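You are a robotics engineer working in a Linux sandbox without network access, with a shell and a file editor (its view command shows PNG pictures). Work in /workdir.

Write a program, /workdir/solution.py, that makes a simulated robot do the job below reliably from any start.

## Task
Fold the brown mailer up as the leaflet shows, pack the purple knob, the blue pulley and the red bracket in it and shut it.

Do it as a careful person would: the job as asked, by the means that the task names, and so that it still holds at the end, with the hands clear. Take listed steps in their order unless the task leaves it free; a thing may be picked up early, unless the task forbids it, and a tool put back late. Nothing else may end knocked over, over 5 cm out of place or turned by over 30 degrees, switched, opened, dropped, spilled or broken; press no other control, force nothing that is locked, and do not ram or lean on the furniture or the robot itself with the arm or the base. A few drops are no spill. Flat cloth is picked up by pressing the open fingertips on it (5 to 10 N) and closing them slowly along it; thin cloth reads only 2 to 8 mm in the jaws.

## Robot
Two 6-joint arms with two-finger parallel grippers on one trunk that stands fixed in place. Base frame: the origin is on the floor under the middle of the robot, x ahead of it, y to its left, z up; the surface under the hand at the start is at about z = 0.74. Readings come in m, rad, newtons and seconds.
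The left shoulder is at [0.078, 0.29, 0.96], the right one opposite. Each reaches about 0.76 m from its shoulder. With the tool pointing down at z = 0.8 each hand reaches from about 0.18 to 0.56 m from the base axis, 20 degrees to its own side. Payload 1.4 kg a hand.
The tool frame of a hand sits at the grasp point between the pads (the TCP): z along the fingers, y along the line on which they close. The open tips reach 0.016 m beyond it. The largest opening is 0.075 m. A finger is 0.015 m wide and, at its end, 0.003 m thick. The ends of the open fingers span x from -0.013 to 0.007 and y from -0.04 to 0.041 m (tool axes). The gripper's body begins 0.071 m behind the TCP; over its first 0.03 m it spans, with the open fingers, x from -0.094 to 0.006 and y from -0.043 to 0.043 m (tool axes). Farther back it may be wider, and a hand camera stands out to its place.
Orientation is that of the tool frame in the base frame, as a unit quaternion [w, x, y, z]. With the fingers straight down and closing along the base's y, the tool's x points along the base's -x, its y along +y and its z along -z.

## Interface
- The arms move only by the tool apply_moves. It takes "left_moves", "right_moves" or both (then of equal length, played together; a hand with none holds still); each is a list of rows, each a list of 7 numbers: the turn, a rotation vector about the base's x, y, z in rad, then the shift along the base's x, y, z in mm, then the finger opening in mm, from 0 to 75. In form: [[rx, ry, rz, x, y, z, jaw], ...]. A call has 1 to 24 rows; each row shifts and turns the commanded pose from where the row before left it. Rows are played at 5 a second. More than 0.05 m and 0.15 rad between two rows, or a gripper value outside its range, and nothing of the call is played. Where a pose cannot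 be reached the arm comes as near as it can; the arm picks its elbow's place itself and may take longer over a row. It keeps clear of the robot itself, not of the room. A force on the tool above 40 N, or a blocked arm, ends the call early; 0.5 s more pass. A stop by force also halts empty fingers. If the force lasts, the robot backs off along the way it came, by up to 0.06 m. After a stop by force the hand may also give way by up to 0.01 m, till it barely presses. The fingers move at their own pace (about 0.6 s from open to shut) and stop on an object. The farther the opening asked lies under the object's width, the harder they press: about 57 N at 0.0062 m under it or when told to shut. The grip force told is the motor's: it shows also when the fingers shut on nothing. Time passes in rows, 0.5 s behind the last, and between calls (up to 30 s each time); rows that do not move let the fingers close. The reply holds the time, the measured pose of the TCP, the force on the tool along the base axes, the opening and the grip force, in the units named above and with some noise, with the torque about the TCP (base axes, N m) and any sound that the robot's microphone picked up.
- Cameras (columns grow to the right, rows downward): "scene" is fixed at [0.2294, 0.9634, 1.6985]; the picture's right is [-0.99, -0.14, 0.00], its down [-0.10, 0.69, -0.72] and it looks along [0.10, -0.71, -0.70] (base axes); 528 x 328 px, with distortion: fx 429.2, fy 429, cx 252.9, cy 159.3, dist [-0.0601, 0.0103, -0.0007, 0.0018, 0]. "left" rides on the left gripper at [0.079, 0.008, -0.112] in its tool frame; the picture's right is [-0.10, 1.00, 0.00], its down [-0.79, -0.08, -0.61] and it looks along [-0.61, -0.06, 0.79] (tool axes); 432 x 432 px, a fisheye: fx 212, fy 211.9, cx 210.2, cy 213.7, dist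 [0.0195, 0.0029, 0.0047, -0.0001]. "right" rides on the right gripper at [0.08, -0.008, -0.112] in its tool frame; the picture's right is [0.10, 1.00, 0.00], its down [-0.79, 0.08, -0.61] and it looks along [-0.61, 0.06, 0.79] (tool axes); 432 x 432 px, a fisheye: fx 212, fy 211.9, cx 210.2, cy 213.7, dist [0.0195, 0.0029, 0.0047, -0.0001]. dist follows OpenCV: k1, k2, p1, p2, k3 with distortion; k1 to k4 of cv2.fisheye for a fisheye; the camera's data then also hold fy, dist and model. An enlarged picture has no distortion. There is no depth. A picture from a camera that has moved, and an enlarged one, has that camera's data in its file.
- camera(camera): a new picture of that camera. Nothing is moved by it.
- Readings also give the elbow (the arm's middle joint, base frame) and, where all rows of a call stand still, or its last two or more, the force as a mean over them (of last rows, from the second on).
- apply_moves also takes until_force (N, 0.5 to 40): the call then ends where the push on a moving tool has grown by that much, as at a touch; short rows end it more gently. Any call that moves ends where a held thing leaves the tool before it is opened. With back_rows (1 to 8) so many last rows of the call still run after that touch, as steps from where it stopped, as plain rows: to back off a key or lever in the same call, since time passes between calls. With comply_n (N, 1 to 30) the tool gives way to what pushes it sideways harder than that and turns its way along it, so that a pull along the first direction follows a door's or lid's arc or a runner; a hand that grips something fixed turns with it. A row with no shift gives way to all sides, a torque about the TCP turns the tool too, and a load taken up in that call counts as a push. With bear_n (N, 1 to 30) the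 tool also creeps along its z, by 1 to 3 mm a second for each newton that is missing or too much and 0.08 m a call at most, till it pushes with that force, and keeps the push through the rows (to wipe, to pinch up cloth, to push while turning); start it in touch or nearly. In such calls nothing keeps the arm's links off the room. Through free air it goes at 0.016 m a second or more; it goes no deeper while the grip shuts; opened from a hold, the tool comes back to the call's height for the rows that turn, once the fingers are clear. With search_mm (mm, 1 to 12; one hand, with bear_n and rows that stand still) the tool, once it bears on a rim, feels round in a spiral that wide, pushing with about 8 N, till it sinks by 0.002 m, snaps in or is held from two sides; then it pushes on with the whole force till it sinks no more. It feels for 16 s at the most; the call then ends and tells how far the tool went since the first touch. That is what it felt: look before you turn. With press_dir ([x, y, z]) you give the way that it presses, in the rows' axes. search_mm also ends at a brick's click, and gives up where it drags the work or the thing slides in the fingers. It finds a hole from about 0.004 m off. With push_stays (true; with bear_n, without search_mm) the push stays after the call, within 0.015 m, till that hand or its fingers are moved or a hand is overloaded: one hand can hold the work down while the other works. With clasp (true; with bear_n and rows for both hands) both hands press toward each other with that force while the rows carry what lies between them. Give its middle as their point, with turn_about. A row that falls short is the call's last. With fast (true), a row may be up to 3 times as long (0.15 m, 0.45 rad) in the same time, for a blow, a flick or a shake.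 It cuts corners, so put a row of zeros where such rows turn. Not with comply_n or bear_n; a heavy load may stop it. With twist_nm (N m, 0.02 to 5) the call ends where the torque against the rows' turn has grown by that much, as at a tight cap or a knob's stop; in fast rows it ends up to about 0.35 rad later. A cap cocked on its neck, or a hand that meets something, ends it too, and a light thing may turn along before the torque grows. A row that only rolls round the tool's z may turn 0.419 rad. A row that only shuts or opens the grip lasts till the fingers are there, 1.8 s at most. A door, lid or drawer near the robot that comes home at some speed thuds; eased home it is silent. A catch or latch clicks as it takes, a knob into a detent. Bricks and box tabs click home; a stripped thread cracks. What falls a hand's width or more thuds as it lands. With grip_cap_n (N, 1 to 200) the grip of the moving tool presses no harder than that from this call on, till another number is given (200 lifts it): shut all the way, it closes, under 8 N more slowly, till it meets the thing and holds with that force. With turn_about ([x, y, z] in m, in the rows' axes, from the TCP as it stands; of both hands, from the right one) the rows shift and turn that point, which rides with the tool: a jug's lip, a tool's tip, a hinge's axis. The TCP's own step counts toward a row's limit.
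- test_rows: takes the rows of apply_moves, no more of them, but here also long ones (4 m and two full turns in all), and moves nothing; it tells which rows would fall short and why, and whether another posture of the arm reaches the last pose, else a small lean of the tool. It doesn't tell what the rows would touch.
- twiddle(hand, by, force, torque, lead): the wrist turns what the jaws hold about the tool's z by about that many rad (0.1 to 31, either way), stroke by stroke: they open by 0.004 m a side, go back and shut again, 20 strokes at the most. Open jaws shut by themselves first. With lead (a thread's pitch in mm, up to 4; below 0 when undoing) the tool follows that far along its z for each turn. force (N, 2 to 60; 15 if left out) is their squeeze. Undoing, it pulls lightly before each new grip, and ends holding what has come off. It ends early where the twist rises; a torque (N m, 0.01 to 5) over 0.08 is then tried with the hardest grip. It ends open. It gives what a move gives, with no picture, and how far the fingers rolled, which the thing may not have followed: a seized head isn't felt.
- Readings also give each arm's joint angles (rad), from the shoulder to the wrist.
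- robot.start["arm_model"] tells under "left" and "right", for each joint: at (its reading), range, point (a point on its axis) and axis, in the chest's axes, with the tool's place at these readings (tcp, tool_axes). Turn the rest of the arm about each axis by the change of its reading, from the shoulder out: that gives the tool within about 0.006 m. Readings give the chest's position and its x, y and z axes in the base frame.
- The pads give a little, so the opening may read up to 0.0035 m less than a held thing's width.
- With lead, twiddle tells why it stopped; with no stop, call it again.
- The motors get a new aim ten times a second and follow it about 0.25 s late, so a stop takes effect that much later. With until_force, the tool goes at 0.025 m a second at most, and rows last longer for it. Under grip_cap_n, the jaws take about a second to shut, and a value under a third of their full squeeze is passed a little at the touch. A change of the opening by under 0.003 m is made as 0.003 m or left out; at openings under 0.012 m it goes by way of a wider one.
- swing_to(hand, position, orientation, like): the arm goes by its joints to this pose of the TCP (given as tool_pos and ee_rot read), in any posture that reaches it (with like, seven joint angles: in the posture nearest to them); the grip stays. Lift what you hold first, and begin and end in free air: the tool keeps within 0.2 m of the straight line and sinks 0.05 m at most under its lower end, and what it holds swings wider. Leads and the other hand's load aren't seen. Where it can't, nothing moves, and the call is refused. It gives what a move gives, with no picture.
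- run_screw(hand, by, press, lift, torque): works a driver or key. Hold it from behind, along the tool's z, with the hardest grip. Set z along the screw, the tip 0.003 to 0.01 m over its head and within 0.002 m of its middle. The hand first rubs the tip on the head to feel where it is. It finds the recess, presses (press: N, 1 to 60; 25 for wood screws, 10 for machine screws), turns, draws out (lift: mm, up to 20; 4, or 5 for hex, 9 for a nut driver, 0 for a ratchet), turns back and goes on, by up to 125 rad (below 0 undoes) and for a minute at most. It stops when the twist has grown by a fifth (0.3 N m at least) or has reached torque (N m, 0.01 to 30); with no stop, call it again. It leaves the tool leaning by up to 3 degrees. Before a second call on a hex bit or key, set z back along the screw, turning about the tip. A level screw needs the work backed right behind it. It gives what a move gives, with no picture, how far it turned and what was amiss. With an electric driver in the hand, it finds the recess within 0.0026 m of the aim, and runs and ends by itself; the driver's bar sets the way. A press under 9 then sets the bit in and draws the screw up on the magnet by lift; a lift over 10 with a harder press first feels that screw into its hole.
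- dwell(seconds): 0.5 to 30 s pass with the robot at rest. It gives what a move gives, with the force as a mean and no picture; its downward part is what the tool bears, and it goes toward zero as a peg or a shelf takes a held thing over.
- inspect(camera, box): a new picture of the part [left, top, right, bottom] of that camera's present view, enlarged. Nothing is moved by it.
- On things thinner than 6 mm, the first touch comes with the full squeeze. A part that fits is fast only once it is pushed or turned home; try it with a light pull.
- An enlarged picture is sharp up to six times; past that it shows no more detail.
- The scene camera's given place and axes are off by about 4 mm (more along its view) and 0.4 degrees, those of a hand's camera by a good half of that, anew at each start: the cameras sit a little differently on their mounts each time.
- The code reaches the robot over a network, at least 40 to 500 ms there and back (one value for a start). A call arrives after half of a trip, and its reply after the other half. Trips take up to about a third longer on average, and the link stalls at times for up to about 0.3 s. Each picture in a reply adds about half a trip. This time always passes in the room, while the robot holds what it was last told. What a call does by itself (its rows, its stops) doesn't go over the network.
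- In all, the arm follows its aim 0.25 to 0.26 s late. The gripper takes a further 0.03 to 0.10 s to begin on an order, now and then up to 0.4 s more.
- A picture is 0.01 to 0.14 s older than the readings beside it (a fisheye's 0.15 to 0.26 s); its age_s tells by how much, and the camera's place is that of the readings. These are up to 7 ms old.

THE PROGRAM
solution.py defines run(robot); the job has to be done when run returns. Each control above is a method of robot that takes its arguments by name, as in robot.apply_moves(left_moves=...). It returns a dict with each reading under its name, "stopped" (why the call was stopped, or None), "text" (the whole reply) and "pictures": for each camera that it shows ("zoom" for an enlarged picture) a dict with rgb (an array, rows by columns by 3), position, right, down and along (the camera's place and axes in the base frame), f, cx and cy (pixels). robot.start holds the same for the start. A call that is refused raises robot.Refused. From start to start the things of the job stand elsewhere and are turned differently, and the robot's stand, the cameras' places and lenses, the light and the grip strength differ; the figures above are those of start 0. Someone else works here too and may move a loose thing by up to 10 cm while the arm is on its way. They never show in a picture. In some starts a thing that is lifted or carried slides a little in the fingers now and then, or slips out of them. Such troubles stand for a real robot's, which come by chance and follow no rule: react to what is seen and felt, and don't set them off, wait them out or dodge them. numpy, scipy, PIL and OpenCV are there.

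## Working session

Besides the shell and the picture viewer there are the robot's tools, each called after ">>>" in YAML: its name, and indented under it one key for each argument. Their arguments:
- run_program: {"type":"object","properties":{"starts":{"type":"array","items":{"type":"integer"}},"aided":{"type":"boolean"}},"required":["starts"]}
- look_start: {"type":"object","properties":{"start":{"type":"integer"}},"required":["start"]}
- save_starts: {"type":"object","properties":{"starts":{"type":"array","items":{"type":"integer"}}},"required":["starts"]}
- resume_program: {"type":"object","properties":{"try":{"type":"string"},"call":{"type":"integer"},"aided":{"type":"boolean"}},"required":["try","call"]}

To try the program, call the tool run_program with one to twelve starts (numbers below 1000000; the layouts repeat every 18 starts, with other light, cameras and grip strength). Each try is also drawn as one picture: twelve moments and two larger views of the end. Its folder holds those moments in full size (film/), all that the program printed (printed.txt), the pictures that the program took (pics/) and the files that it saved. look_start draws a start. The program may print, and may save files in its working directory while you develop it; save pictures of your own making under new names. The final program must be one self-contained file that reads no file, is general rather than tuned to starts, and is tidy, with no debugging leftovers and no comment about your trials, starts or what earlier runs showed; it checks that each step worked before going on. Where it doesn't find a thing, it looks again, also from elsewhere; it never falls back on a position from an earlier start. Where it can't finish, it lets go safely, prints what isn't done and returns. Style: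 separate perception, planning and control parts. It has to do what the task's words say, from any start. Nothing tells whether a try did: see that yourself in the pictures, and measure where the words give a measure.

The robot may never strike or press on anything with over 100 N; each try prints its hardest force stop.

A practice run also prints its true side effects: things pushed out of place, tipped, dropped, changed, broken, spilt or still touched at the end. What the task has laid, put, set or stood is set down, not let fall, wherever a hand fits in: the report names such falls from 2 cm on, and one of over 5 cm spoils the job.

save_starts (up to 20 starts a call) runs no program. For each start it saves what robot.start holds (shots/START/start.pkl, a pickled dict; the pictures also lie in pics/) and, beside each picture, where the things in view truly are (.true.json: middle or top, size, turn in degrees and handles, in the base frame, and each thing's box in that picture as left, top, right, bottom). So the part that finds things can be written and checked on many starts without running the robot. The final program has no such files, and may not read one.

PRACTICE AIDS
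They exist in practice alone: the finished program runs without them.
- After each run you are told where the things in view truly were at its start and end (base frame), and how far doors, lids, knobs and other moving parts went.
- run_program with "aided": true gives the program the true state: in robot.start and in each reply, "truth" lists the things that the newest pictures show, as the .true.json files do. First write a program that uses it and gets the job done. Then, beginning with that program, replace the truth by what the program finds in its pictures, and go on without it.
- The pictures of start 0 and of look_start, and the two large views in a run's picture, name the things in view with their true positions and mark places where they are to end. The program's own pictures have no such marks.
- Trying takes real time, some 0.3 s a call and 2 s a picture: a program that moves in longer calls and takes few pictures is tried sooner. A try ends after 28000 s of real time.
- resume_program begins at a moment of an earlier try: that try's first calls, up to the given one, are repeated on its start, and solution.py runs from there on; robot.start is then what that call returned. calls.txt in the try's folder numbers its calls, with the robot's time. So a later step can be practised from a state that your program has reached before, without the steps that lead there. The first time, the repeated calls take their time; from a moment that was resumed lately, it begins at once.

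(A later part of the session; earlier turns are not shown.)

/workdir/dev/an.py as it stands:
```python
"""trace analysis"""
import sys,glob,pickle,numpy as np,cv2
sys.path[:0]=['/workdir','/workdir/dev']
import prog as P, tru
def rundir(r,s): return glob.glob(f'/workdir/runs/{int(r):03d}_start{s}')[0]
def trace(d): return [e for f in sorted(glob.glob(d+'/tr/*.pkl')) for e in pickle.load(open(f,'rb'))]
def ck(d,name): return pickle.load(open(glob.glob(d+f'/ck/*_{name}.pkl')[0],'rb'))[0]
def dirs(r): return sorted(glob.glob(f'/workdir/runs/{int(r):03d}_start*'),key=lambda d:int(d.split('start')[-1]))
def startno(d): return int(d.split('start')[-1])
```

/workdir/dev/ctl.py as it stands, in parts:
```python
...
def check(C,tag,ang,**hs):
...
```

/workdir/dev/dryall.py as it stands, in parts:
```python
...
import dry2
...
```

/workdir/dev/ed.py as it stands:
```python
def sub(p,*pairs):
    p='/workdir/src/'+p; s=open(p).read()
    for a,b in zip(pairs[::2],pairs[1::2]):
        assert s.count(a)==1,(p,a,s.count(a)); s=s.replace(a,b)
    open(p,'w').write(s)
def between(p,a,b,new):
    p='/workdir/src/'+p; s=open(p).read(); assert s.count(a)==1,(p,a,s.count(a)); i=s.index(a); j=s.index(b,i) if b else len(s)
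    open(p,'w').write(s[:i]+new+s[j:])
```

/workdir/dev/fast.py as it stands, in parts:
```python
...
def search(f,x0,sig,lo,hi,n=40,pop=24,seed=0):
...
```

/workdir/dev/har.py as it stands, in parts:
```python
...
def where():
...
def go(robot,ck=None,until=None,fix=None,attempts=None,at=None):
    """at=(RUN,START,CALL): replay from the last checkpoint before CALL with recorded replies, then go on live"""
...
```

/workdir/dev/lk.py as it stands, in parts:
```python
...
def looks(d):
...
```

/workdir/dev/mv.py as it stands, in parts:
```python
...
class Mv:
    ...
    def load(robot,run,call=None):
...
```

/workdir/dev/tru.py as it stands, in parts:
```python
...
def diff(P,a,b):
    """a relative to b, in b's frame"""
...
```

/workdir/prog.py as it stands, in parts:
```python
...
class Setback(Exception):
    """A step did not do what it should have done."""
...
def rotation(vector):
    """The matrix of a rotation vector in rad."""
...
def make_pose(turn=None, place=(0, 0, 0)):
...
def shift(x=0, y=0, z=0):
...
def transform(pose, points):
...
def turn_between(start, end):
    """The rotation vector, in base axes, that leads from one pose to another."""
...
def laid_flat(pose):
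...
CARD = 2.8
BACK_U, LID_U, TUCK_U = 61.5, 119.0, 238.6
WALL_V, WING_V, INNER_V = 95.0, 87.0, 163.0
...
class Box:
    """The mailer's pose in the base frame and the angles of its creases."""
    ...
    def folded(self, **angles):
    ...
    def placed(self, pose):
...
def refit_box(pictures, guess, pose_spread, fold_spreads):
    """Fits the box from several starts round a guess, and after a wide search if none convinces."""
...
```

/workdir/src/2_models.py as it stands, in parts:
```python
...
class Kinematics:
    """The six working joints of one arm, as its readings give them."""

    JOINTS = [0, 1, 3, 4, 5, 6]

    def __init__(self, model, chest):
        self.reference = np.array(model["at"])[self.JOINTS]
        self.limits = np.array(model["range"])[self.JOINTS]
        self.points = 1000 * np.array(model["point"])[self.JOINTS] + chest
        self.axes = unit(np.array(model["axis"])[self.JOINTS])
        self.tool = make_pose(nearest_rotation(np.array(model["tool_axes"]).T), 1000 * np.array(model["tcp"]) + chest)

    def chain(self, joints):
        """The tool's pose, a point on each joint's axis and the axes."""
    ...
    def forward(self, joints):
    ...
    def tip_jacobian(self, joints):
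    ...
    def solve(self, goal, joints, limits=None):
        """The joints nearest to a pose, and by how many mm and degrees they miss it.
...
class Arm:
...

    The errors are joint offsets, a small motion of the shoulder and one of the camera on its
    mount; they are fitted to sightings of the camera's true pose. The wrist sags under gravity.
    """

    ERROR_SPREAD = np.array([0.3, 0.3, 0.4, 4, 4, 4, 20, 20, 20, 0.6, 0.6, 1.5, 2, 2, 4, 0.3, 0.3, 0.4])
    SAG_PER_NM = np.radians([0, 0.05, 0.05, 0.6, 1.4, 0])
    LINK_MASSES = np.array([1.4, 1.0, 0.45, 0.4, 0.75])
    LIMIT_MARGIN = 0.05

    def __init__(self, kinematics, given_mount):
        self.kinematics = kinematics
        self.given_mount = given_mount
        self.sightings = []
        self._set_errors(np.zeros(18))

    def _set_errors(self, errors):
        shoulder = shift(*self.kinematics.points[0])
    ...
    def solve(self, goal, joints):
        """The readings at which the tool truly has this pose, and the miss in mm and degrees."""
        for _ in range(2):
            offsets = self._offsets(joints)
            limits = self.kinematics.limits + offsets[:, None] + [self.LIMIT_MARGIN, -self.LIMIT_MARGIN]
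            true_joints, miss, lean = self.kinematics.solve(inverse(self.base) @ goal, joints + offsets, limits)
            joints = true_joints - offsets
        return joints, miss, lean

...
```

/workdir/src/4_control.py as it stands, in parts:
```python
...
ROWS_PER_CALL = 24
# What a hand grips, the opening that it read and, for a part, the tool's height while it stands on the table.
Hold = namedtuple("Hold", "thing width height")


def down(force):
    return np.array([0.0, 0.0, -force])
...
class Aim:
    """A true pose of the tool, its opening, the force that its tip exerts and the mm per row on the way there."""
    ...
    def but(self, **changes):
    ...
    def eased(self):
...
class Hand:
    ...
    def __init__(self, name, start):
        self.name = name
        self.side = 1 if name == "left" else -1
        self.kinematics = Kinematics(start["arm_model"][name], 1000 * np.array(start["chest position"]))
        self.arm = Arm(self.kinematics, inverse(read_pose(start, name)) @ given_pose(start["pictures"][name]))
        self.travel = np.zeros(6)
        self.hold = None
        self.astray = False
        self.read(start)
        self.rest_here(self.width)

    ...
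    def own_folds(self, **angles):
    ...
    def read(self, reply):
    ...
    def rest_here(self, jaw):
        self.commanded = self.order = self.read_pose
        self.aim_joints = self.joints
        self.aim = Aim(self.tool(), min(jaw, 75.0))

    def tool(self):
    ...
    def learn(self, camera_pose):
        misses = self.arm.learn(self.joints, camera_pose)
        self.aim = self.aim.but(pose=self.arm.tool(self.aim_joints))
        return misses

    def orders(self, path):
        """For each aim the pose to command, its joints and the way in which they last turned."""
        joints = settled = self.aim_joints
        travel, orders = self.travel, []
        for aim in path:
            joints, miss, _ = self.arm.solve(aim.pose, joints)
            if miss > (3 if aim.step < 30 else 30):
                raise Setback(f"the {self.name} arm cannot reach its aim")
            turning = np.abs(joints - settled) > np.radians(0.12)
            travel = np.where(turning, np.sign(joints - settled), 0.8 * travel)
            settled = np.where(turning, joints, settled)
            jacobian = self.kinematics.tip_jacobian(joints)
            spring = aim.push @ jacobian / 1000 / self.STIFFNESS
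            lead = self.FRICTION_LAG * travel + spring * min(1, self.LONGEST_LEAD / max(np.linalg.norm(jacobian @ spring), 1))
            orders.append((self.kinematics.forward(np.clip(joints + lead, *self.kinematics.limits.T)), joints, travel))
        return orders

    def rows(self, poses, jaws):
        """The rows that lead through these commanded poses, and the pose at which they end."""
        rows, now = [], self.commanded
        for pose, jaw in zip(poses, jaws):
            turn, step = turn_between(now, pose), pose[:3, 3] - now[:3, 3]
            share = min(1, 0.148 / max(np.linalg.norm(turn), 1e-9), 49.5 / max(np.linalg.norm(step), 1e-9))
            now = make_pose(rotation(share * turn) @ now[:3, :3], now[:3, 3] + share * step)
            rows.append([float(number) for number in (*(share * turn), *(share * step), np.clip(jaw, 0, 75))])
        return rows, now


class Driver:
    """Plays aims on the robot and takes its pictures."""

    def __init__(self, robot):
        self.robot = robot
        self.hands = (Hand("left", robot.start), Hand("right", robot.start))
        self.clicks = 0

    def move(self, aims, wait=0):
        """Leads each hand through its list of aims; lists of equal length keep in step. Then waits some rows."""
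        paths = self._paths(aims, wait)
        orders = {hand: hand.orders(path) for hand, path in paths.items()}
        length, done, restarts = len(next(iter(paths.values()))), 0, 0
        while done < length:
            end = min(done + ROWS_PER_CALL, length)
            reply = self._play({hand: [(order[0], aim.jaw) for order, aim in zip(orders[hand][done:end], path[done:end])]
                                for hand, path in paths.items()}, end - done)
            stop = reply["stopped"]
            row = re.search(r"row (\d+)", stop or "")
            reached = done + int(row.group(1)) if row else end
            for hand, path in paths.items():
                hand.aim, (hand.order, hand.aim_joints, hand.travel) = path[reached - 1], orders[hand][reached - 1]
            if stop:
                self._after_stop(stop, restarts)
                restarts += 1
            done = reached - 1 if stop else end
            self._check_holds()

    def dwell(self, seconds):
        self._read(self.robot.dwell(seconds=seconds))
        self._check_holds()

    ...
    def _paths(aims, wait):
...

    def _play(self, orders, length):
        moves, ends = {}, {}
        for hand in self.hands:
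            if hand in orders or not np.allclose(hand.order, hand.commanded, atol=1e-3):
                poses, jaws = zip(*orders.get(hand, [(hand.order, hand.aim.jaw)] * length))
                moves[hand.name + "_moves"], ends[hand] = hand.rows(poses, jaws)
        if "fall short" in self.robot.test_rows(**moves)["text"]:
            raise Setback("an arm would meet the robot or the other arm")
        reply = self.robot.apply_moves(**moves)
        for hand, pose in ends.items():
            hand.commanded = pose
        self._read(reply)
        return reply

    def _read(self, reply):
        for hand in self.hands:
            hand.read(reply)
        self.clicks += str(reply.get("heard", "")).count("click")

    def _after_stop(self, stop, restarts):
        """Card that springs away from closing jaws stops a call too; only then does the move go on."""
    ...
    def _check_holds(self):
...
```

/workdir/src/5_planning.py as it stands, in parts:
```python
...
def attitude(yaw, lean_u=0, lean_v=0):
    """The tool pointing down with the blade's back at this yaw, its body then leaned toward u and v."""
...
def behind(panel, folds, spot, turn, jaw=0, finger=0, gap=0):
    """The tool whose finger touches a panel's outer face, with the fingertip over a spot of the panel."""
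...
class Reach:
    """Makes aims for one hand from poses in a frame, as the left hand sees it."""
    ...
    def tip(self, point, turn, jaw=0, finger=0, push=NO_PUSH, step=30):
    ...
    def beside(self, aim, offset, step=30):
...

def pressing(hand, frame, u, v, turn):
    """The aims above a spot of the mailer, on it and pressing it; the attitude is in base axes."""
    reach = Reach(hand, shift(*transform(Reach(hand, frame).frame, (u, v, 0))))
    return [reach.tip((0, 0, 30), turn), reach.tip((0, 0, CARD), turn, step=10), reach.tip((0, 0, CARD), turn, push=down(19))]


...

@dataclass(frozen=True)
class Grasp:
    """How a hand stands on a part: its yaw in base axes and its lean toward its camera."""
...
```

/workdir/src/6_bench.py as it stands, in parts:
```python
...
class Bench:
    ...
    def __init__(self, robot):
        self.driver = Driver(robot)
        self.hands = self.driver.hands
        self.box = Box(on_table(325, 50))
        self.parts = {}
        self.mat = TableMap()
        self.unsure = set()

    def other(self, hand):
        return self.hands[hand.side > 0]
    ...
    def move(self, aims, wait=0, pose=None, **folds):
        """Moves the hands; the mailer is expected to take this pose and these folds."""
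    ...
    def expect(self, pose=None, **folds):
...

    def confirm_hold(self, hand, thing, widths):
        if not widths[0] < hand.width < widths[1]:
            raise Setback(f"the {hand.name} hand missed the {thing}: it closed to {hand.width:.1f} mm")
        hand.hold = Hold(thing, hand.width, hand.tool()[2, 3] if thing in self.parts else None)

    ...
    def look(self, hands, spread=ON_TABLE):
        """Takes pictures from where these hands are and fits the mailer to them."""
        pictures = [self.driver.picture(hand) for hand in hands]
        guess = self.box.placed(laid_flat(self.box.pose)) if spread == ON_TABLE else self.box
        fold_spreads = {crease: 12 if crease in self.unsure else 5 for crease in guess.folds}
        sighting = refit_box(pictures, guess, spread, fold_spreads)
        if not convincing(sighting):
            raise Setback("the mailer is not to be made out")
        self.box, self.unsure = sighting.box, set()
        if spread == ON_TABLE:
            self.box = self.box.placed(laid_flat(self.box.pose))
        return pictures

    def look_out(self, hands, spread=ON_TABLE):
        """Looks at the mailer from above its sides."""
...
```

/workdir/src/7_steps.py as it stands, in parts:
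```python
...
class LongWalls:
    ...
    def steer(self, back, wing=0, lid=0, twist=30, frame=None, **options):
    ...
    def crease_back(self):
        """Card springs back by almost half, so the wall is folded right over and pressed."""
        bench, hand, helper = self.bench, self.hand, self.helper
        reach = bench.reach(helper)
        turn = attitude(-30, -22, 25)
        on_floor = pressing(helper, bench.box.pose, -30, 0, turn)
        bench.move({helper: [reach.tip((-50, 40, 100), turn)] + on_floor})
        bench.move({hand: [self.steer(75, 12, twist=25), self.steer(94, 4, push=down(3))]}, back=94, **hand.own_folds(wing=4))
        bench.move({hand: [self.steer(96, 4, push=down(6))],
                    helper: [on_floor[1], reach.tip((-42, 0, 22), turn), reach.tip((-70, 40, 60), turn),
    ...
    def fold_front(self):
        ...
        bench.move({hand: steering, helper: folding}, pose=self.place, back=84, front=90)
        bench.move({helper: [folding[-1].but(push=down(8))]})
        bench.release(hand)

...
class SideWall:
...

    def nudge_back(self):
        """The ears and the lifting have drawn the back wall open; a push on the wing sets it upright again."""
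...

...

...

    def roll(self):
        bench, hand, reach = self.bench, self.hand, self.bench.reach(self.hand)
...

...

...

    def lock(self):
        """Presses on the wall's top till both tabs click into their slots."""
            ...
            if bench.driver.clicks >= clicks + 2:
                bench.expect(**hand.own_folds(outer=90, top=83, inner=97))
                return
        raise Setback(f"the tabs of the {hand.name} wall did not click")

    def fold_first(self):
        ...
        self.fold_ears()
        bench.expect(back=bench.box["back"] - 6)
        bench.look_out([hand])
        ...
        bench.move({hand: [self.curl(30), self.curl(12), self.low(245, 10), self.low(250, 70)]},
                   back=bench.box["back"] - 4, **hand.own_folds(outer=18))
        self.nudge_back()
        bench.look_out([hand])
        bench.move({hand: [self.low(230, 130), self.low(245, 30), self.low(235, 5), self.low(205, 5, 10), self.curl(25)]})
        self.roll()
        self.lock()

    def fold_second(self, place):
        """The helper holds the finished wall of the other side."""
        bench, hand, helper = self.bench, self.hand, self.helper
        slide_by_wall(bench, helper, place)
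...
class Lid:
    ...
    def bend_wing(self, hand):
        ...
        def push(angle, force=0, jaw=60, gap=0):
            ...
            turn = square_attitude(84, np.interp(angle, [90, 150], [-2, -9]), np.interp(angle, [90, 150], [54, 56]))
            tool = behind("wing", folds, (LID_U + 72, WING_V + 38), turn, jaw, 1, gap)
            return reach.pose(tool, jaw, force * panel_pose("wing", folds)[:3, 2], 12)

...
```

```bash
cd /workdir && python3 dev/pt.py 64 13 20 70 | cut -c1-260; echo; python3 dev/pt.py 64 9 50 90 | cut -c1-420; echo;  python3 dev/pt.py 64 10 50 140 | cut -c1-420
```

```text
22 24s calibrate:1385 T(369,-2,-7) d[-4,4,0,0,0,0] |L e-3,0,-3 r1 w75.0 |R e0,0,-2 r0 w75.0
26 30s calibrate:1385 T(369,-2,-7) d[-4,4,0,0,0,0] |L e-2,1,-3 r0 w75.0 |R e-1,0,-3 r0 w75.0
   # 28 STEP finding the mailer and the parts True
28 30s finding the mailer and the parts T(369,-2,-7) d[-4,4,0,0,0,0]
30 36s make_room:2014 T(369,-2,-7) d[-4,4,0,0,0,0] |L e-2,1,-1 r1 w0.0 |R e-1,0,-1 r0 w0.0
32 39s pick:1809 T(369,-2,-7) d[-4,4,0,0,0,0] |R e5,3,6 r1 w63.9
35 44s grip:1825 T(369,-2,-7) d[-4,4,0,0,0,0] |R e0,2,-1 r0 w40.0
37 47s put_aside:1853 T(369,-2,-7) d[-4,4,0,0,0,0] |R e-8,0,-9 r2 w40.0
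39 50s set_down:1833 T(369,-2,-7) d[-4,4,0,0,0,0] |R e-3,1,-2 r0 w40.0
41 54s set_down:1837 T(369,-2,-7) d[-4,4,0,0,0,0] |R e-8,-1,-21 r1 w49.0
42 54s pick:1809 T(369,-2,-7) d[-4,4,0,0,0,0] |R e-8,-1,-21 r1 w49.0
   # 42 SETBACK Setback('the right arm cannot reach its aim')
44 57s withdraw:1339 T(369,-2,-7) d[-4,4,0,0,0,0] |L e0,1,2 r0 w30.1 |R e5,1,10 r2 w60.8
   # 46 apply_moves stop stopped in row 14 (right hand): the arm was blocked; the commanded pose is now the measured one heard None 
46 61s recover:2053 T(369,-2,-7) d[-4,4,0,0,0,0] |L e0,0,0 r0 w30.1 |R e0,0,0 r0 w60.8
48 65s make_room:2014 T(369,-2,-7) d[-4,4,0,0,0,0] |L e-1,0,-1 r0 w0.0 |R e6,4,12 r2 w0.0
50 69s pick:1809 T(369,-2,-7) d[-4,4,0,0,0,0] |R e7,4,11 r2 w64.2
53 70s pick:1819 T(369,-2,-7) d[-4,4,0,0,0,0] |R e5,4,1 r2 w64.2
   # 54 test_rows stop None heard None right hand would fall short: row 4 (row 4: the arm can't take that pose from this posture; short by 0.006 m and 0.035 rad; another posture of the arm reaches the last pose)
54 70s pick:1809 T(369,-2,-7) d[-4,4,0,0,0,0] |R e5,4,1 r2 w64.2
   # 54 SETBACK Setback('an arm would meet the robot or the other arm')
56 73s withdraw:1339 T(369,-2,-7) d[-4,4,0,0,0,0] |L e-1,1,1 r0 w30.1 |R e5,5,11 r2 w75.0
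58 77s recover:2053 T(369,-2,-7) d[-4,4,0,0,0,0] |L e0,1,-1 r0 w30.1 |R e4,4,13 r2 w75.0
62 79s LOOK recover:2053 T(369,-2,-7) d[-2,4,0,0,0,0] fit 304 0.94
   # 62 STEP making room False
62 79s making room T(369,-2,-7) d[-2,4,0,0,0,0]

51 73s set_down:1833 T(329,55,-23) d[-6,9,0,0,0,0] |R e-4,-4,-1 r1 w36.7
53 77s set_down:1837 T(329,55,-23) d[-6,9,0,0,0,0] |R e-1,-2,1 r0 w45.7
   # 54 STEP making room True
54 77s making room T(329,55,-23) d[-6,9,0,0,0,0]
56 81s pry_wing:1474 T(329,55,-23) d[-5,9,0,0,0,0] |L e0,-1,2 r0 w45.4 |R e-2,0,0 r1 w0.0
58 81s LOOK pry_wing:1476 T(329,55,-23) d[-4,8,0,0,0,0] fit 214 0.95
60 86s pry_wing:1485 T(329,55,-23) d[-4,8,0,0,0,0] |L e-4,1,-1 r1 w45.4 |R e-2,-6,-1 r1 w0.0
   # 61 test_rows stop None heard None left hand would fall short: row 16 (row 16: the arm would meet the other arm; short by 0.004 m and 0.0 rad; another posture of the arm reaches the last pose)
61 86s pry_wing:1490 T(329,55,-23) d[-4,8,0,0,0,0] |L e-4,1,-1 r1 w45.4 |R e-2,-6,-1 r1 w0.0
   # 61 SETBACK Setback('an arm would meet the robot or the other arm')
63 90s withdraw:1339 T(331,51,-24) d[0,5,1,0,0,0] |L e-3,0,-3 r0 w57.2 |R e-3,-1,-1 r1 w29.9
65 94s recover:2053 T(331,51,-24) d[-1,6,1,0,0,0] |L e0,0,-2 r0 w57.2 |R e-1,-1,-5 r1 w29.9
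67 94s LOOK recover:2053 T(331,51,-24) d[-6,9,1,0,0,0] fit 305 0.97
69 99s pry_wing:1474 T(331,51,-24) d[-5,9,1,0,0,0] |L e-1,-2,0 r0 w45.4 |R e-2,-1,1 r0 w0.0
71 99s LOOK pry_wing:1476 T(331,51,-24) d[-5,9,1,0,0,0] fit 224 0.99
73 104s pry_wing:1485 T(331,51,-24) d[-5,9,0,0,0,0] |L e-1,0,-2 r0 w45.4 |R e-2,-6,-1 r1 w0.0
   # 74 test_rows stop None heard None left hand would fall short: row 16 (row 16: the arm would meet the other arm; short by 0.004 m and 0.0 rad; another posture of the arm reaches the last pose)
74 104s pry_wing:1490 T(331,51,-24) d[-5,9,0,0,0,0] |L e-1,0,-2 r0 w45.4 |R e-2,-6,-1 r1 w0.0
   # 74 SETBACK Setback('an arm would meet the robot or the other arm')
76 107s withdraw:1339 T(334,47,-24) d[-2,7,1,0,0,0] |L e-2,-1,-3 r0 w57.2 |R e-4,0,0 r1 w29.9
78 111s recover:2053 T(334,47,-24) d[-2,7,1,0,0,0] |L e-1,0,-1 r0 w57.2 |R e-3,-1,-5 r1 w29.9
80 111s LOOK recover:2053 T(334,47,-24) d[-5,9,1,0,0,0] fit 306 0.98
   # 80 STEP folding the back wall False
80 111s folding the back wall T(334,47,-24) d[-5,9,1,0,0,0]

50 57s set_down:1837 T(277,174,5) d[9,-4,0,0,0,0] |L e1,0,-1 r0 w52.8
53 60s pick:1809 T(277,174,5) d[9,-4,0,0,0,0] |R e-1,0,-3 r0 w64.4
56 64s grip:1825 T(277,174,5) d[9,-4,0,0,0,0] |R e1,0,1 r0 w40.6
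58 67s put_aside:1853 T(277,174,5) d[9,-4,0,0,0,0] |R e0,-2,-3 r1 w40.6
60 70s set_down:1833 T(277,174,5) d[9,-4,0,0,0,0] |R e-4,0,-1 r0 w40.6
62 73s set_down:1837 T(277,174,5) d[9,-4,0,0,0,0] |R e-1,0,-1 r0 w49.6
65 76s pick:1809 T(277,174,5) d[9,-4,0,0,0,0] |R e-3,0,-1 r0 w63.5
68 79s grip:1825 T(277,174,5) d[9,-4,0,0,0,0] |R e-2,0,-2 r0 w0.0
   # 68 SETBACK Setback('the right hand missed the red bracket: it closed to 0.0 mm')
70 82s withdraw:1339 T(277,174,5) d[9,-4,0,0,0,0] |L e-2,1,-1 r0 w64.7 |R e1,1,1 r0 w30.2
72 86s recover:2053 T(277,174,5) d[8,-4,0,0,0,0] |L e0,0,1 r4 w64.7 |R e0,1,-1 r0 w30.2
74 86s LOOK recover:2053 T(277,174,5) d[9,-4,0,0,0,0] fit 264 0.93
76 90s make_room:2014 T(277,174,5) d[9,-4,0,0,0,0] |L e0,0,-1 r0 w0.0 |R e0,-1,0 r0 w0.0
78 94s pick:1809 T(277,174,5) d[9,-4,0,0,0,0] |R e-3,0,-3 r0 w64.1
81 95s pick:1819 T(277,174,5) d[9,-4,0,0,0,0] |R e1,1,-1 r0 w64.1
83 97s pick:1809 T(277,174,5) d[9,-4,0,0,0,0] |R e-1,0,-2 r0 w64.1
86 101s grip:1825 T(277,174,5) d[9,-4,0,0,0,0] |R e6,1,5 r2 w36.5
88 106s put_aside:1853 T(277,174,5) d[9,-4,0,0,0,0] |R e-3,-2,-1 r0 w36.5
90 109s set_down:1833 T(277,174,5) d[9,-4,0,0,0,0] |R e-1,0,6 r0 w36.5
92 113s set_down:1837 T(277,174,5) d[9,-4,0,0,0,0] |R e-1,0,-1 r0 w45.5
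   # 93 STEP making room True
93 113s making room T(277,174,5) d[9,-4,0,0,0,0]
95 117s pry_wing:1474 T(277,174,5) d[9,-4,0,0,0,0] |L e2,1,0 r0 w0.0 |R e-1,1,1 r0 w45.5
97 117s LOOK pry_wing:1476 T(277,174,5) d[9,-5,0,0,0,0] fit 208 0.99
99 120s pry_wing:1485 T(277,174,5) d[9,-5,0,0,0,0] |L e-6,3,-3 r1 w0.0 |R e-2,-1,-1 r0 w45.2
101 124s pry_wing:1490 T(277,174,5) d[9,-5,0,0,0,0] wR26/17 |L e-5,3,-3 r1 w0.0 |R e-2,0,-5 r0 w45.5
105 131s pry_wing:1493 T(277,174,5) d[9,-5,0,0,0,0] wR35 |R e-2,0,-2 r0 w2.0
   # 108 test_rows stop None heard None left hand would fall short: row 2 (row 2: the arm would meet the robot's body; short by 0.006 m and 0.017 rad; no clear posture reaches the last pose from here; it does with the tool turned by [0.017
108 137s bring_to_place:1508 T(277,174,5) d[9,-5,0,0,0,0] |L e-6,4,0 r1 w0.0 |R e-2,0,-2 r0 w2.0
   # 108 SETBACK Setback('an arm would meet the robot or the other arm')
110 139s withdraw:1339 T(277,174,5) d[9,-5,1,0,0,0] |L e1,0,1 r0 w29.9
112 141s withdraw:1339 T(277,174,5) d[9,-5,0,0,0,0] |R e-2,-1,-3 r0 w29.6
114 145s recover:2053 T(277,174,5) d[9,-5,1,0,0,0] |L e-1,1,-1 r4 w29.9 |R e0,2,1 r0 w29.6
116 145s LOOK recover:2053 T(277,174,5) d[10,-6,1,0,0,0] fit 246 0.91
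118 148s pry_wing:1474 T(277,174,5) d[10,-6,1,0,0,0] |L e-1,-1,0 r0 w0.0 |R e-1,0,1 r0 w44.7
120 148s LOOK pry_wing:1476 T(277,174,5) d[8,-3,1,0,0,0] fit 209 0.99
122 152s pry_wing:1485 T(277,174,5) d[8,-3,0,0,0,0] wR13/36 |L e-7,2,-3 r1 w0.0 |R e-2,-1,-1 r0 w44.7
126 158s pry_wing:1493 T(277,174,5) d[8,-3,0,0,0,0] wR35 |R e-3,0,1 r0 w2.0
   # 128 apply_moves stop stopped in row 24 (left hand): the force on the tool passed its limit at 40 N (the readings are from after the stop); the commanded pose is now the measured one heard None 
128 164s bring_to_place:1508 T(277,174,5) d[8,-3,1,0,0,0] |L e0,0,0 r0 w0.0 |R e0,0,0 r0 w2.0
   # 128 SETBACK Setback('stopped in row 24 (left hand): the force on the tool passed its limit at 40 N (the readings are from after the stop); the commanded pose is now the measured one')
130 166s withdraw:1339 T(277,173,5) d[7,-4,0,0,0,1] |L e-1,-1,1 r0 w30.2
132 168s withdraw:1339 T(276,173,5) d[7,-4,0,0,0,1] |R e-2,-1,-1 r0 w30.4
134 171s recover:2053 T(276,173,5) d[7,-4,1,0,0,1] |L e-4,0,0 r3 w30.2 |R e1,1,1 r1 w30.4
138 173s LOOK recover:2053 T(276,173,5) d[9,-6,1,0,0,0] fit 240 0.88
   # 138 STEP folding the back wall False
138 173s folding the back wall T(276,173,5) d[9,-6,1,0,0,0]
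```

```bash
cd /workdir && python3 - <<'EOF'
import sys; sys.path.insert(0,'dev')
import an,numpy as np,pickle; P=an.P
np.set_printoptions(precision=1,suppress=True,linewidth=200)
for e in an.trace(an.rundir(64,13)):
    if e['kind']=='move' and 30<e['call']<54: h=e['hands']['right']; print(e['call'],e['tag'],np.degrees(h['joints']),h['aim'][:3,3])
print()
for e in an.trace(an.rundir(64,10)):
    if e['kind']=='move' and e['call'] in (99,105,108,122,126,128): h=e['hands']['left']; print(e['call'],e['tag'],np.degrees(h['joints']),h['tool'][:3,3],h['force'])
for n in (106,107,108,127,128):
    name,kw,r=pickle.load(open(f'runs/064_start10/rec/{n:04d}.pkl','rb')); print(n,name,r['text'][:520] if n in (108,128) else '')
    if n==128: print(np.array(kw['left_moves'])[-8:]*[57,57,57,1,1,1,1])
EOF
cat dev/mont.py | head -20; ls runs/064_start10/film | head -20
```

```text
32 pick:1809 [  7.2  62.1  45.2  66.7 114.6  67.5] [ 570.7 -270.2  826. ]
35 grip:1825 [  7.2  68.1  50.5  56.4 114.7  67.5] [ 575.6 -270.   758. ]
37 put_aside:1853 [-0.5 74.  32.6 55.4 97.9 20.9] [ 631.7 -317.   796. ]
39 set_down:1833 [-0.4 74.9 38.3 47.  97.9 20.4] [ 631.7 -317.   758. ]
41 set_down:1837 [-0.5 73.6 21.5 66.  97.8 20.4] [ 631.7 -317.   861. ]
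42 pick:1809 [-0.5 73.6 21.5 66.  97.8 20.4] [ 631.7 -317.   861. ]
44 withdraw:1339 [ 0.8 59.5 28.8 69.5 98.5 21.6] [ 600.8 -305.7  922.8]
46 recover:2053 [ 20.3 -19.8 133.9  30.5  61.6 -21.3] [ 296.4 -141.5  965.9]
48 make_room:2014 [  5.3   0.2 119.3  46.5  91.3   7.3] [ 335.1 -280.   906.4]
50 pick:1809 [  2.7  55.2  58.3  51.  108.7  41.2] [ 573.4 -306.8  826. ]
53 pick:1819 [  2.9  55.   52.5  58.  108.7  41.2] [ 573.4 -306.8  861. ]

99 pry_wing:1485 [  5.6  34.9 117.8   6.6  69.7   0.8] [419.1 208.7 756.3] [0.2, 1.2, 19.2]
105 pry_wing:1493 [  5.4  35.1 117.5   6.9  69.5   0.7] [419.8 209.5 756.1] [0.2, -0.1, 19.3]
108 bring_to_place:1508 [ 23.8   8.1 161.8 -13.7  67.1 -69.9] [258.6 190.6 759.4] [-2.5, 2.7, 22.6]
122 pry_wing:1485 [  5.9  35.1 117.6   6.6  69.8   1.2] [419.9 206.8 756.1] [-0.4, 1.1, 18.5]
126 pry_wing:1493 [  5.9  35.1 117.5   6.8  69.8   1.3] [420.  206.8 756.1] [-1.1, 0.0, 19.3]
128 bring_to_place:1508 [ 23.6   7.7 161.8 -14.3  66.7 -70. ] [262.2 188.9 762. ] [-0.7, -0.4, 0.9]
106 test_rows 
107 apply_moves 
108 test_rows left hand would fall short: row 2 (row 2: the arm would meet the robot's body; short by 0.006 m and 0.017 rad; no clear posture reaches the last pose from here; it does with the tool turned by [0.017, 0.244, -0.087] rad about the base axes)
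127 test_rows 
128 apply_moves t: 163.8
left_tool_pos: [0.276, 0.1757, 0.7646]
left_ee_rot: [0.271, 0.727, 0.623, -0.098]
left_wrist_force: [-0.7, -0.4, 0.9]
left_moment: [0.0, -0.07, 0.04]
left_grip_width: 0.0
left_grip_force: 0.0
left_joint angles: [0.41, 0.136, 0.0, 2.822, -0.25, 1.164, -1.223]
left_elbow: [0.1109, 0.2781, 1.222]
right_tool_pos: [0.4625, 0.0743, 0.7661]
right_ee_rot: [0.089, 0.022, 0.882, 0.462]
right_wrist_force: [-0.5, 0.0, -0.7]
right_moment: [0.04, -0.09, -0.01]
right_grip_width: 0.002
right_grip_force: 59.9
right_joint a
[[  1.2  -2.6  -5.5 -11.6  -2.1   0.4   0. ]
 [  1.7  -2.8  -5.3 -10.9  -0.5   0.1   0. ]
 [  1.2  -2.5  -5.6 -11.8  -2.3   0.4   0. ]
 [  0.6   1.5   0.1  -4.8   2.2 -15.4   0. ]
 [ -0.1   0.1   0.1  -0.4   0.1  -9.    0. ]
 [ -0.1   0.1   0.1  -0.4   0.1  -9.    0. ]
 [  2.2   3.4   0.6 -15.    9.4  -8.    0. ]
 [  2.2   3.4   0.6 -15.6   9.6  -7.    0. ]]
import sys,glob,cv2
sys.path.insert(0,'/workdir/dev')
from montage import grid
f=sorted(sum([glob.glob(a) for a in sys.argv[3:]],[]))
sc=float(sys.argv[2])
ims=[cv2.resize(cv2.imread(x),None,fx=sc,fy=sc,interpolation=cv2.INTER_AREA if sc<1 else cv2.INTER_CUBIC) for x in f]
cv2.imwrite('/workdir/view/a.png',grid(ims,int(sys.argv[1])))
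00_0s.png
01_8s.png
02_29s.png
03_39s.png
04_51s.png
05_69s.png
06_82s.png
07_101s.png
08_117s.png
09_131s.png
10_157s.png
11_173s.png
```

```bash
cd /workdir
python3 - <<'EOF'
import sys; sys.path.insert(0,'dev')
from ed import *
sub('2_models.py',"""    JOINTS = [0, 1, 3, 4, 5, 6]
""","""    JOINTS = [0, 1, 3, 4, 5, 6]
    STRAIGHTEST_ELBOW = np.radians(26)
""","""        self.points = 1000 * np.array(model["point"])""","""        self.limits[2, 0] = self.STRAIGHTEST_ELBOW
        self.points = 1000 * np.array(model["point"])""",
"    LIMIT_MARGIN = 0.05\n","    LIMIT_MARGIN = np.radians([3, 3, 7, 3, 3, 3])\n",
"offsets[:, None] + [self.LIMIT_MARGIN, -self.LIMIT_MARGIN]","offsets[:, None] + np.outer(self.LIMIT_MARGIN, (1, -1))")
sub('4_control.py',
"Hold = namedtuple(\"Hold\", \"thing width height\")\n","""Hold = namedtuple("Hold", "thing width height")
# The joints at an aim, the way in which they last turned and how far beyond them they are sent.
Order = namedtuple("Order", "joints travel lead jaw")
""",
"""        self.travel = np.zeros(6)
""","",
"""        self.commanded = self.order = self.read_pose
        self.aim_joints = self.joints
        self.aim = Aim(self.tool(), min(jaw, 75.0))
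""","""        self.commanded = self.read_pose
        self.aim = Aim(self.tool(), min(jaw, 75.0))
        self.order = Order(self.joints, np.zeros(6), np.zeros(6), self.aim.jaw)
""",
"self.arm.tool(self.aim_joints))","self.arm.tool(self.order.joints))")
between('4_control.py',"    def orders(self, path):","class Driver:",'''    def orders(self, path):
        joints = settled = self.order.joints
        travel, orders = self.order.travel, []
        for aim in path:
            joints, miss, _ = self.arm.solve(aim.pose, joints)
            if miss > (3 if aim.step < 30 else 30):
                raise Setback(f"the {self.name} arm cannot reach its aim")
            turning = np.abs(joints - settled) > np.radians(0.12)
            travel = np.where(turning, np.sign(joints - settled), 0.8 * travel)
            settled = np.where(turning, joints, settled)
            jacobian = self.kinematics.tip_jacobian(joints)
            spring = aim.push @ jacobian / 1000 / self.STIFFNESS
            spring *= min(1, self.LONGEST_LEAD / max(np.linalg.norm(jacobian @ spring), 1))
            orders.append(Order(joints, travel, self.FRICTION_LAG * travel + spring, aim.jaw))
        return orders

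    def command(self, order):
        return self.kinematics.forward(np.clip(order.joints + order.lead, *self.kinematics.limits.T))

    def rows(self, orders):
        """The rows that give these orders, and the commanded pose at which they end."""
        rows, now = [], self.commanded
        for order in orders:
            pose = self.command(order)
            turn, step = turn_between(now, pose), pose[:3, 3] - now[:3, 3]
            share = min(1, 0.148 / max(np.linalg.norm(turn), 1e-9), 49.5 / max(np.linalg.norm(step), 1e-9))
            now = make_pose(rotation(share * turn) @ now[:3, :3], now[:3, 3] + share * step)
            rows.append([float(number) for number in (*(share * turn), *(share * step), np.clip(order.jaw, 0, 75))])
        return rows, now


''')
sub('4_control.py',"""            reply = self._play({hand: [(order[0], aim.jaw) for order, aim in zip(orders[hand][done:end], path[done:end])]
                                for hand, path in paths.items()}, end - done)
            stop = reply["stopped"]
""","""            stop = self._play(orders, done, end)["stopped"]
""","""                hand.aim, (hand.order, hand.aim_joints, hand.travel) = path[reached - 1], orders[hand][reached - 1]
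""","""                hand.aim, hand.order = path[reached - 1], orders[hand][reached - 1]
""")
between('4_control.py',"    def _play(self, orders, length):","    def _read(self, reply):",'''    def _play(self, orders, start, end):
        """Plays some of the orders. Where their leads would seem to meet the robot, the pushes are eased."""
        for hand in self.hands:
            if hand not in orders and not np.allclose(hand.command(hand.order), hand.commanded, atol=1e-3):
                orders = {**orders, hand: [hand.order] * end}
        for _ in range(5):
            plans = {hand: hand.rows(sequence[start:end]) for hand, sequence in orders.items()}
            moves = {hand.name + "_moves": rows for hand, (rows, _) in plans.items()}
            shortfall = re.search(r"fall short: rows? (\\d+)", self.robot.test_rows(**moves)["text"])
            if not shortfall:
                break
            first = start + max(int(shortfall.group(1)) - 2, 0)
            for sequence in orders.values():
                sequence[first:] = [order._replace(lead=0.75 * order.lead) for order in sequence[first:]]
        else:
            raise Setback("an arm would meet the robot or the other arm")
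        reply = self.robot.apply_moves(**moves)
        for hand, (_, pose) in plans.items():
            hand.commanded = pose
        self._read(reply)
        return reply

''')
EOF
grep -h -o "fall short: [^(]*(" runs/06*/calls.txt | sort | uniq -c | head; grep -rn "aim_joints\|\.travel\|hand\.order" src dev/dry2.py dev/har.py dev/pt.py | cut -c1-170; python3 - <<'EOF'
import pickle,glob
for f in sorted(glob.glob('/workdir/runs/064*/rec/*.pkl')):
    n,kw,r=pickle.load(open(f,'rb'))
    if n=='test_rows' and 'short' in r['text']: print(f[14:],r['text'][:300],list(r))
EOF
```

```text
src/4_control.py:99:        travel, orders = self.order.travel, []
src/4_control.py:139:        orders = {hand: hand.orders(path) for hand, path in paths.items()}
src/4_control.py:147:                hand.aim, hand.order = path[reached - 1], orders[hand][reached - 1]
src/4_control.py:189:            if hand not in orders and not np.allclose(hand.command(hand.order), hand.commanded, atol=1e-3):
src/4_control.py:190:                orders = {**orders, hand: [hand.order] * end}
dev/dry2.py:26:            s.orders[h]=o=h.orders(path); h.aim,(h.order,h.aim_joints,h.travel)=path[-1],o[-1]; h.joints=h.aim_joints; h.width=max(h.aim.jaw,40 if h.hold a
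dev/dry2.py:47:                q,jaw=(orders[h][i][1],paths[h][i].jaw) if h in paths else (h.aim_joints,h.aim.jaw); T=h.arm.tool(q); jaw=max(jaw,40) if h.hold and h.hold.
064_start10/rec/0108.pkl left hand would fall short: row 2 (row 2: the arm would meet the robot's body; short by 0.006 m and 0.017 rad; no clear posture reaches the last pose from here; it does with the tool turned by [0.017, 0.244, -0.087] rad about the base axes) ['stopped', 'text', 'left hand would fall short', 'truth']
064_start13/rec/0054.pkl right hand would fall short: row 4 (row 4: the arm can't take that pose from this posture; short by 0.006 m and 0.035 rad; another posture of the arm reaches the last pose) ['stopped', 'text', 'right hand would fall short', 'truth']
064_start9/rec/0061.pkl left hand would fall short: row 16 (row 16: the arm would meet the other arm; short by 0.004 m and 0.0 rad; another posture of the arm reaches the last pose) ['stopped', 'text', 'left hand would fall short', 'truth']
064_start9/rec/0074.pkl left hand would fall short: row 16 (row 16: the arm would meet the other arm; short by 0.004 m and 0.0 rad; another posture of the arm reaches the last pose) ['stopped', 'text', 'left hand would fall short', 'truth']
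```

```bash
cd /workdir && ls runs/064_start17/pics | wc -l; python3 - <<'EOF'
import sys; sys.path.insert(0,'dev')
from ed import *
between('4_control.py',"    def move(self, aims, wait=0):","    def dwell(self",'''    def move(self, aims, wait=0):
        """Leads each hand through its list of aims; lists of equal length keep in step. Then waits some rows."""
        paths = self._paths(aims, wait)
        length, done, restarts = len(next(iter(paths.values()))), 0, 0
        orders = {hand: hand.orders(paths[hand]) if hand in paths else [hand.order] * length for hand in self.hands}
        while done < length:
            end = min(done + ROWS_PER_CALL, length)
            stop = self._play(orders, done, end)["stopped"]
            row = re.search(r"row (\\d+)", stop or "")
            reached = done + int(row.group(1)) if row else end
            for hand in self.hands:
                hand.order = orders[hand][reached - 1]
            for hand, path in paths.items():
                hand.aim = path[reached - 1]
            if stop:
                self._after_stop(stop, restarts)
                restarts += 1
            done = reached - 1 if stop else end
            self._check_holds()

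''')
sub('4_control.py',"""        for hand in self.hands:
            if hand not in orders and not np.allclose(hand.command(hand.order), hand.commanded, atol=1e-3):
                orders = {**orders, hand: [hand.order] * end}
""","")
s=open('dev/dry2.py').read()
s=s.replace("h.aim,(h.order,h.aim_joints,h.travel)=path[-1],o[-1]; h.joints=h.aim_joints;","h.aim,h.order=path[-1],o[-1]; h.joints=h.order.joints;").replace("(orders[h][i][1],paths[h][i].jaw) if h in paths else (h.aim_joints,h.aim.jaw)","(orders[h][i].joints,paths[h][i].jaw) if h in paths else (h.order.joints,h.aim.jaw)")
open('dev/dry2.py','w').write(s)

between('5_planning.py',"def pressing(hand, frame, u, v, turn):","@dataclass(frozen=True)\nclass Grasp",'''def pressing(hand, frame, u, v, turn, force):
    """The aims above a spot of the mailer, close over it, on it and pressing it; the attitude is in base axes."""
    reach = Reach(hand, shift(*transform(Reach(hand, frame).frame, (u, v, 0))))
    return [reach.tip((0, 0, 30), turn), reach.tip((0, 0, 9), turn, step=11), reach.tip((0, 0, CARD), turn, step=3.5),
            reach.tip((0, 0, CARD), turn, push=down(force))]


def pressing_lid(hand, frame):
    return pressing(hand, frame, 165, 24, attitude(0, -18, 22), 19)


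def pressing_floor(hand, frame):
    """The way of holding the floor down that fits between the trunk and the rising lid."""
    return pressing(hand, frame, max(-30, 268 - frame[0, 3]), 0, attitude(-90, -12, 30), 13)


''')
sub('7_steps.py',"on_floor = pressing(helper, bench.box.pose, -30, 0, turn)","on_floor = pressing(helper, bench.box.pose, -30, 0, turn, 17)",
"""        bench.move({helper: [folding[-1].but(push=down(8))]})
""","""        bench.move({hand: [self.steer(84, -10)], helper: [folding[-1].but(push=down(8))]}, wait=5, **hand.own_folds(wing=0))
""")
between('7_steps.py',"    def nudge_back(self):","    def roll(self):",'''    def nudge_back(self, angle):
        """The ears and the lifting draw the back wall open; a push on the lid sets it nearly upright again."""
        bench, hand, reach = self.bench, self.hand, self.bench.reach(self.hand)
        lid = bench.box["lid"]

        def push(back, lid_angle, force=0):
            return reach.pose(behind("lid", {"back": back, "lid": lid_angle}, (195, 76), attitude(0, 0, 50)), push=(-force, 0, 0))

        first, last = push(bench.box["back"] - 9, min(lid, 0)), push(79, 0)
        bench.move({hand: [reach.tip((10, 210, 120), attitude(0, 0, 50)), reach.beside(first, (0, 90, 0)), first]})
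        bench.move({hand: [push(angle - 6, lid, 1), push(angle, lid + 3, 1.5)]}, wait=4, back=angle)
        bench.move({hand: [push(angle - 3, lid), last, reach.beside(last, (0, 95, 0))]}, back=angle - 3)

    def set_back_upright(self):
        """The flap clears the wing only while the wall leans back a little, and the ear only while it leans no more."""
        bench = self.bench
        for angle in (88, 91, 94):
            self.nudge_back(angle)
            bench.look_out([self.hand])
            if bench.box["back"] > 83:
                return
        raise Setback("the back wall does not stay up")

''')
sub('7_steps.py',"""        self.nudge_back()
        bench.look_out([hand])
""","""        self.set_back_upright()
""","""                   back=bench.box["back"] - 4, **hand.own_folds(outer=18))""","""                   **hand.own_folds(outer=18))""",
"""bench.expect(back=bench.box["back"] - 6)""","""bench.expect(back=bench.box["back"] - 12)""",
"""                bench.expect(**hand.own_folds(outer=90, top=83, inner=97))
""","""                bench.settle(**hand.own_folds(outer=90, top=81, inner=98, front_ear=90, back_ear=90))
""")
sub('6_bench.py',"""        self.unsure = set()

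    def other""","""        self.unsure, self.settled = set(), set()

    def other""","""    def confirm_hold(""","""    def settle(self, **folds):
        \"\"\"These creases are locked and need no more looking at.\"\"\"
        self.expect(**folds)
        self.settled.update(folds)

    def confirm_hold(""","for crease in guess.folds}","for crease in guess.folds if crease not in self.settled}")
sub('7_steps.py',"""        self.roll()
        self.lock()


def take_front_wall""","""        self.roll()
        self.lock()
        bench.settle(front=90, back=90)


def take_front_wall""","(LID_U + 72, WING_V + 38)","(LID_U + 54, WING_V + 42)")
EOF
python3 dev/build.py; python3 dev/dryall.py; python3 - <<'EOF'
import sys; sys.path.insert(0,'/workdir/dev')
import an,tru,pt,lk,numpy as np; P=an.P
for e,pics,tb in lk.looks(an.rundir(64,17)):
    if e['call']>224:
        g=P.Box(*e['guess']); fx=dict(front=90,back=90)
        for s in ('','_r'): fx.update({'outer'+s:90,'top'+s:81,'inner'+s:98,'front_ear'+s:90,'back_ear'+s:90})
        g=g.folded(**fx,lid=tb['lid']+3); s=P.refit_box(pics,g.placed(P.laid_flat(g.pose)),P.ON_TABLE,{k:12 for k in ('lid','tuck','wing','wing_r')})
        print(e['call'],tru.fmt(tru.diff(P,tb,s.box)),[f"{k} {tb[k]:.0f}/{s.box[k]:.0f}" for k in ('lid','tuck','wing','wing_r')],s.hits,round(s.agreement,2))
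EOF
```

```text
102
fold_first:1757 gear 10r:-2 
grip:1852 plat 16r:-4 
t 570.6
229 -6,11,0,0,0,0 ['lid -0/-2', 'tuck 0/7', 'wing 5/8', 'wing_r 0/2'] 149 0.95
235 -5,8,1,0,0,0 ['lid -0/-1', 'tuck 0/1', 'wing 5/8', 'wing_r 0/0'] 402 0.91
293 -5,8,1,0,0,0 ['lid -0/-1', 'tuck 0/1', 'wing 5/8', 'wing_r 0/2'] 407 0.91
300 -4,10,1,0,0,0 ['lid 3/2', 'tuck 0/3', 'wing 1/9', 'wing_r 0/1'] 157 0.97
312 -6,11,1,0,0,0 ['lid 3/5', 'tuck 76/76', 'wing 2/15', 'wing_r 0/0'] 145 0.95
326 -5,11,1,0,0,0 ['lid 2/4', 'tuck 76/76', 'wing 2/14', 'wing_r 94/94'] 177 0.98
337 -6,7,0,0,0,0 ['lid 2/4', 'tuck 76/74', 'wing 2/6', 'wing_r 94/95'] 179 0.89
351 -5,7,0,0,0,0 ['lid 3/6', 'tuck 75/73', 'wing 24/94', 'wing_r 94/94'] 172 0.87
357 -6,10,1,0,-1,0 ['lid 3/4', 'tuck 75/73', 'wing 22/94', 'wing_r 94/80'] 402 0.92
374 -5,8,1,0,0,0 ['lid 54/55', 'tuck 71/72', 'wing -3/94', 'wing_r 94/93'] 328 0.89
```

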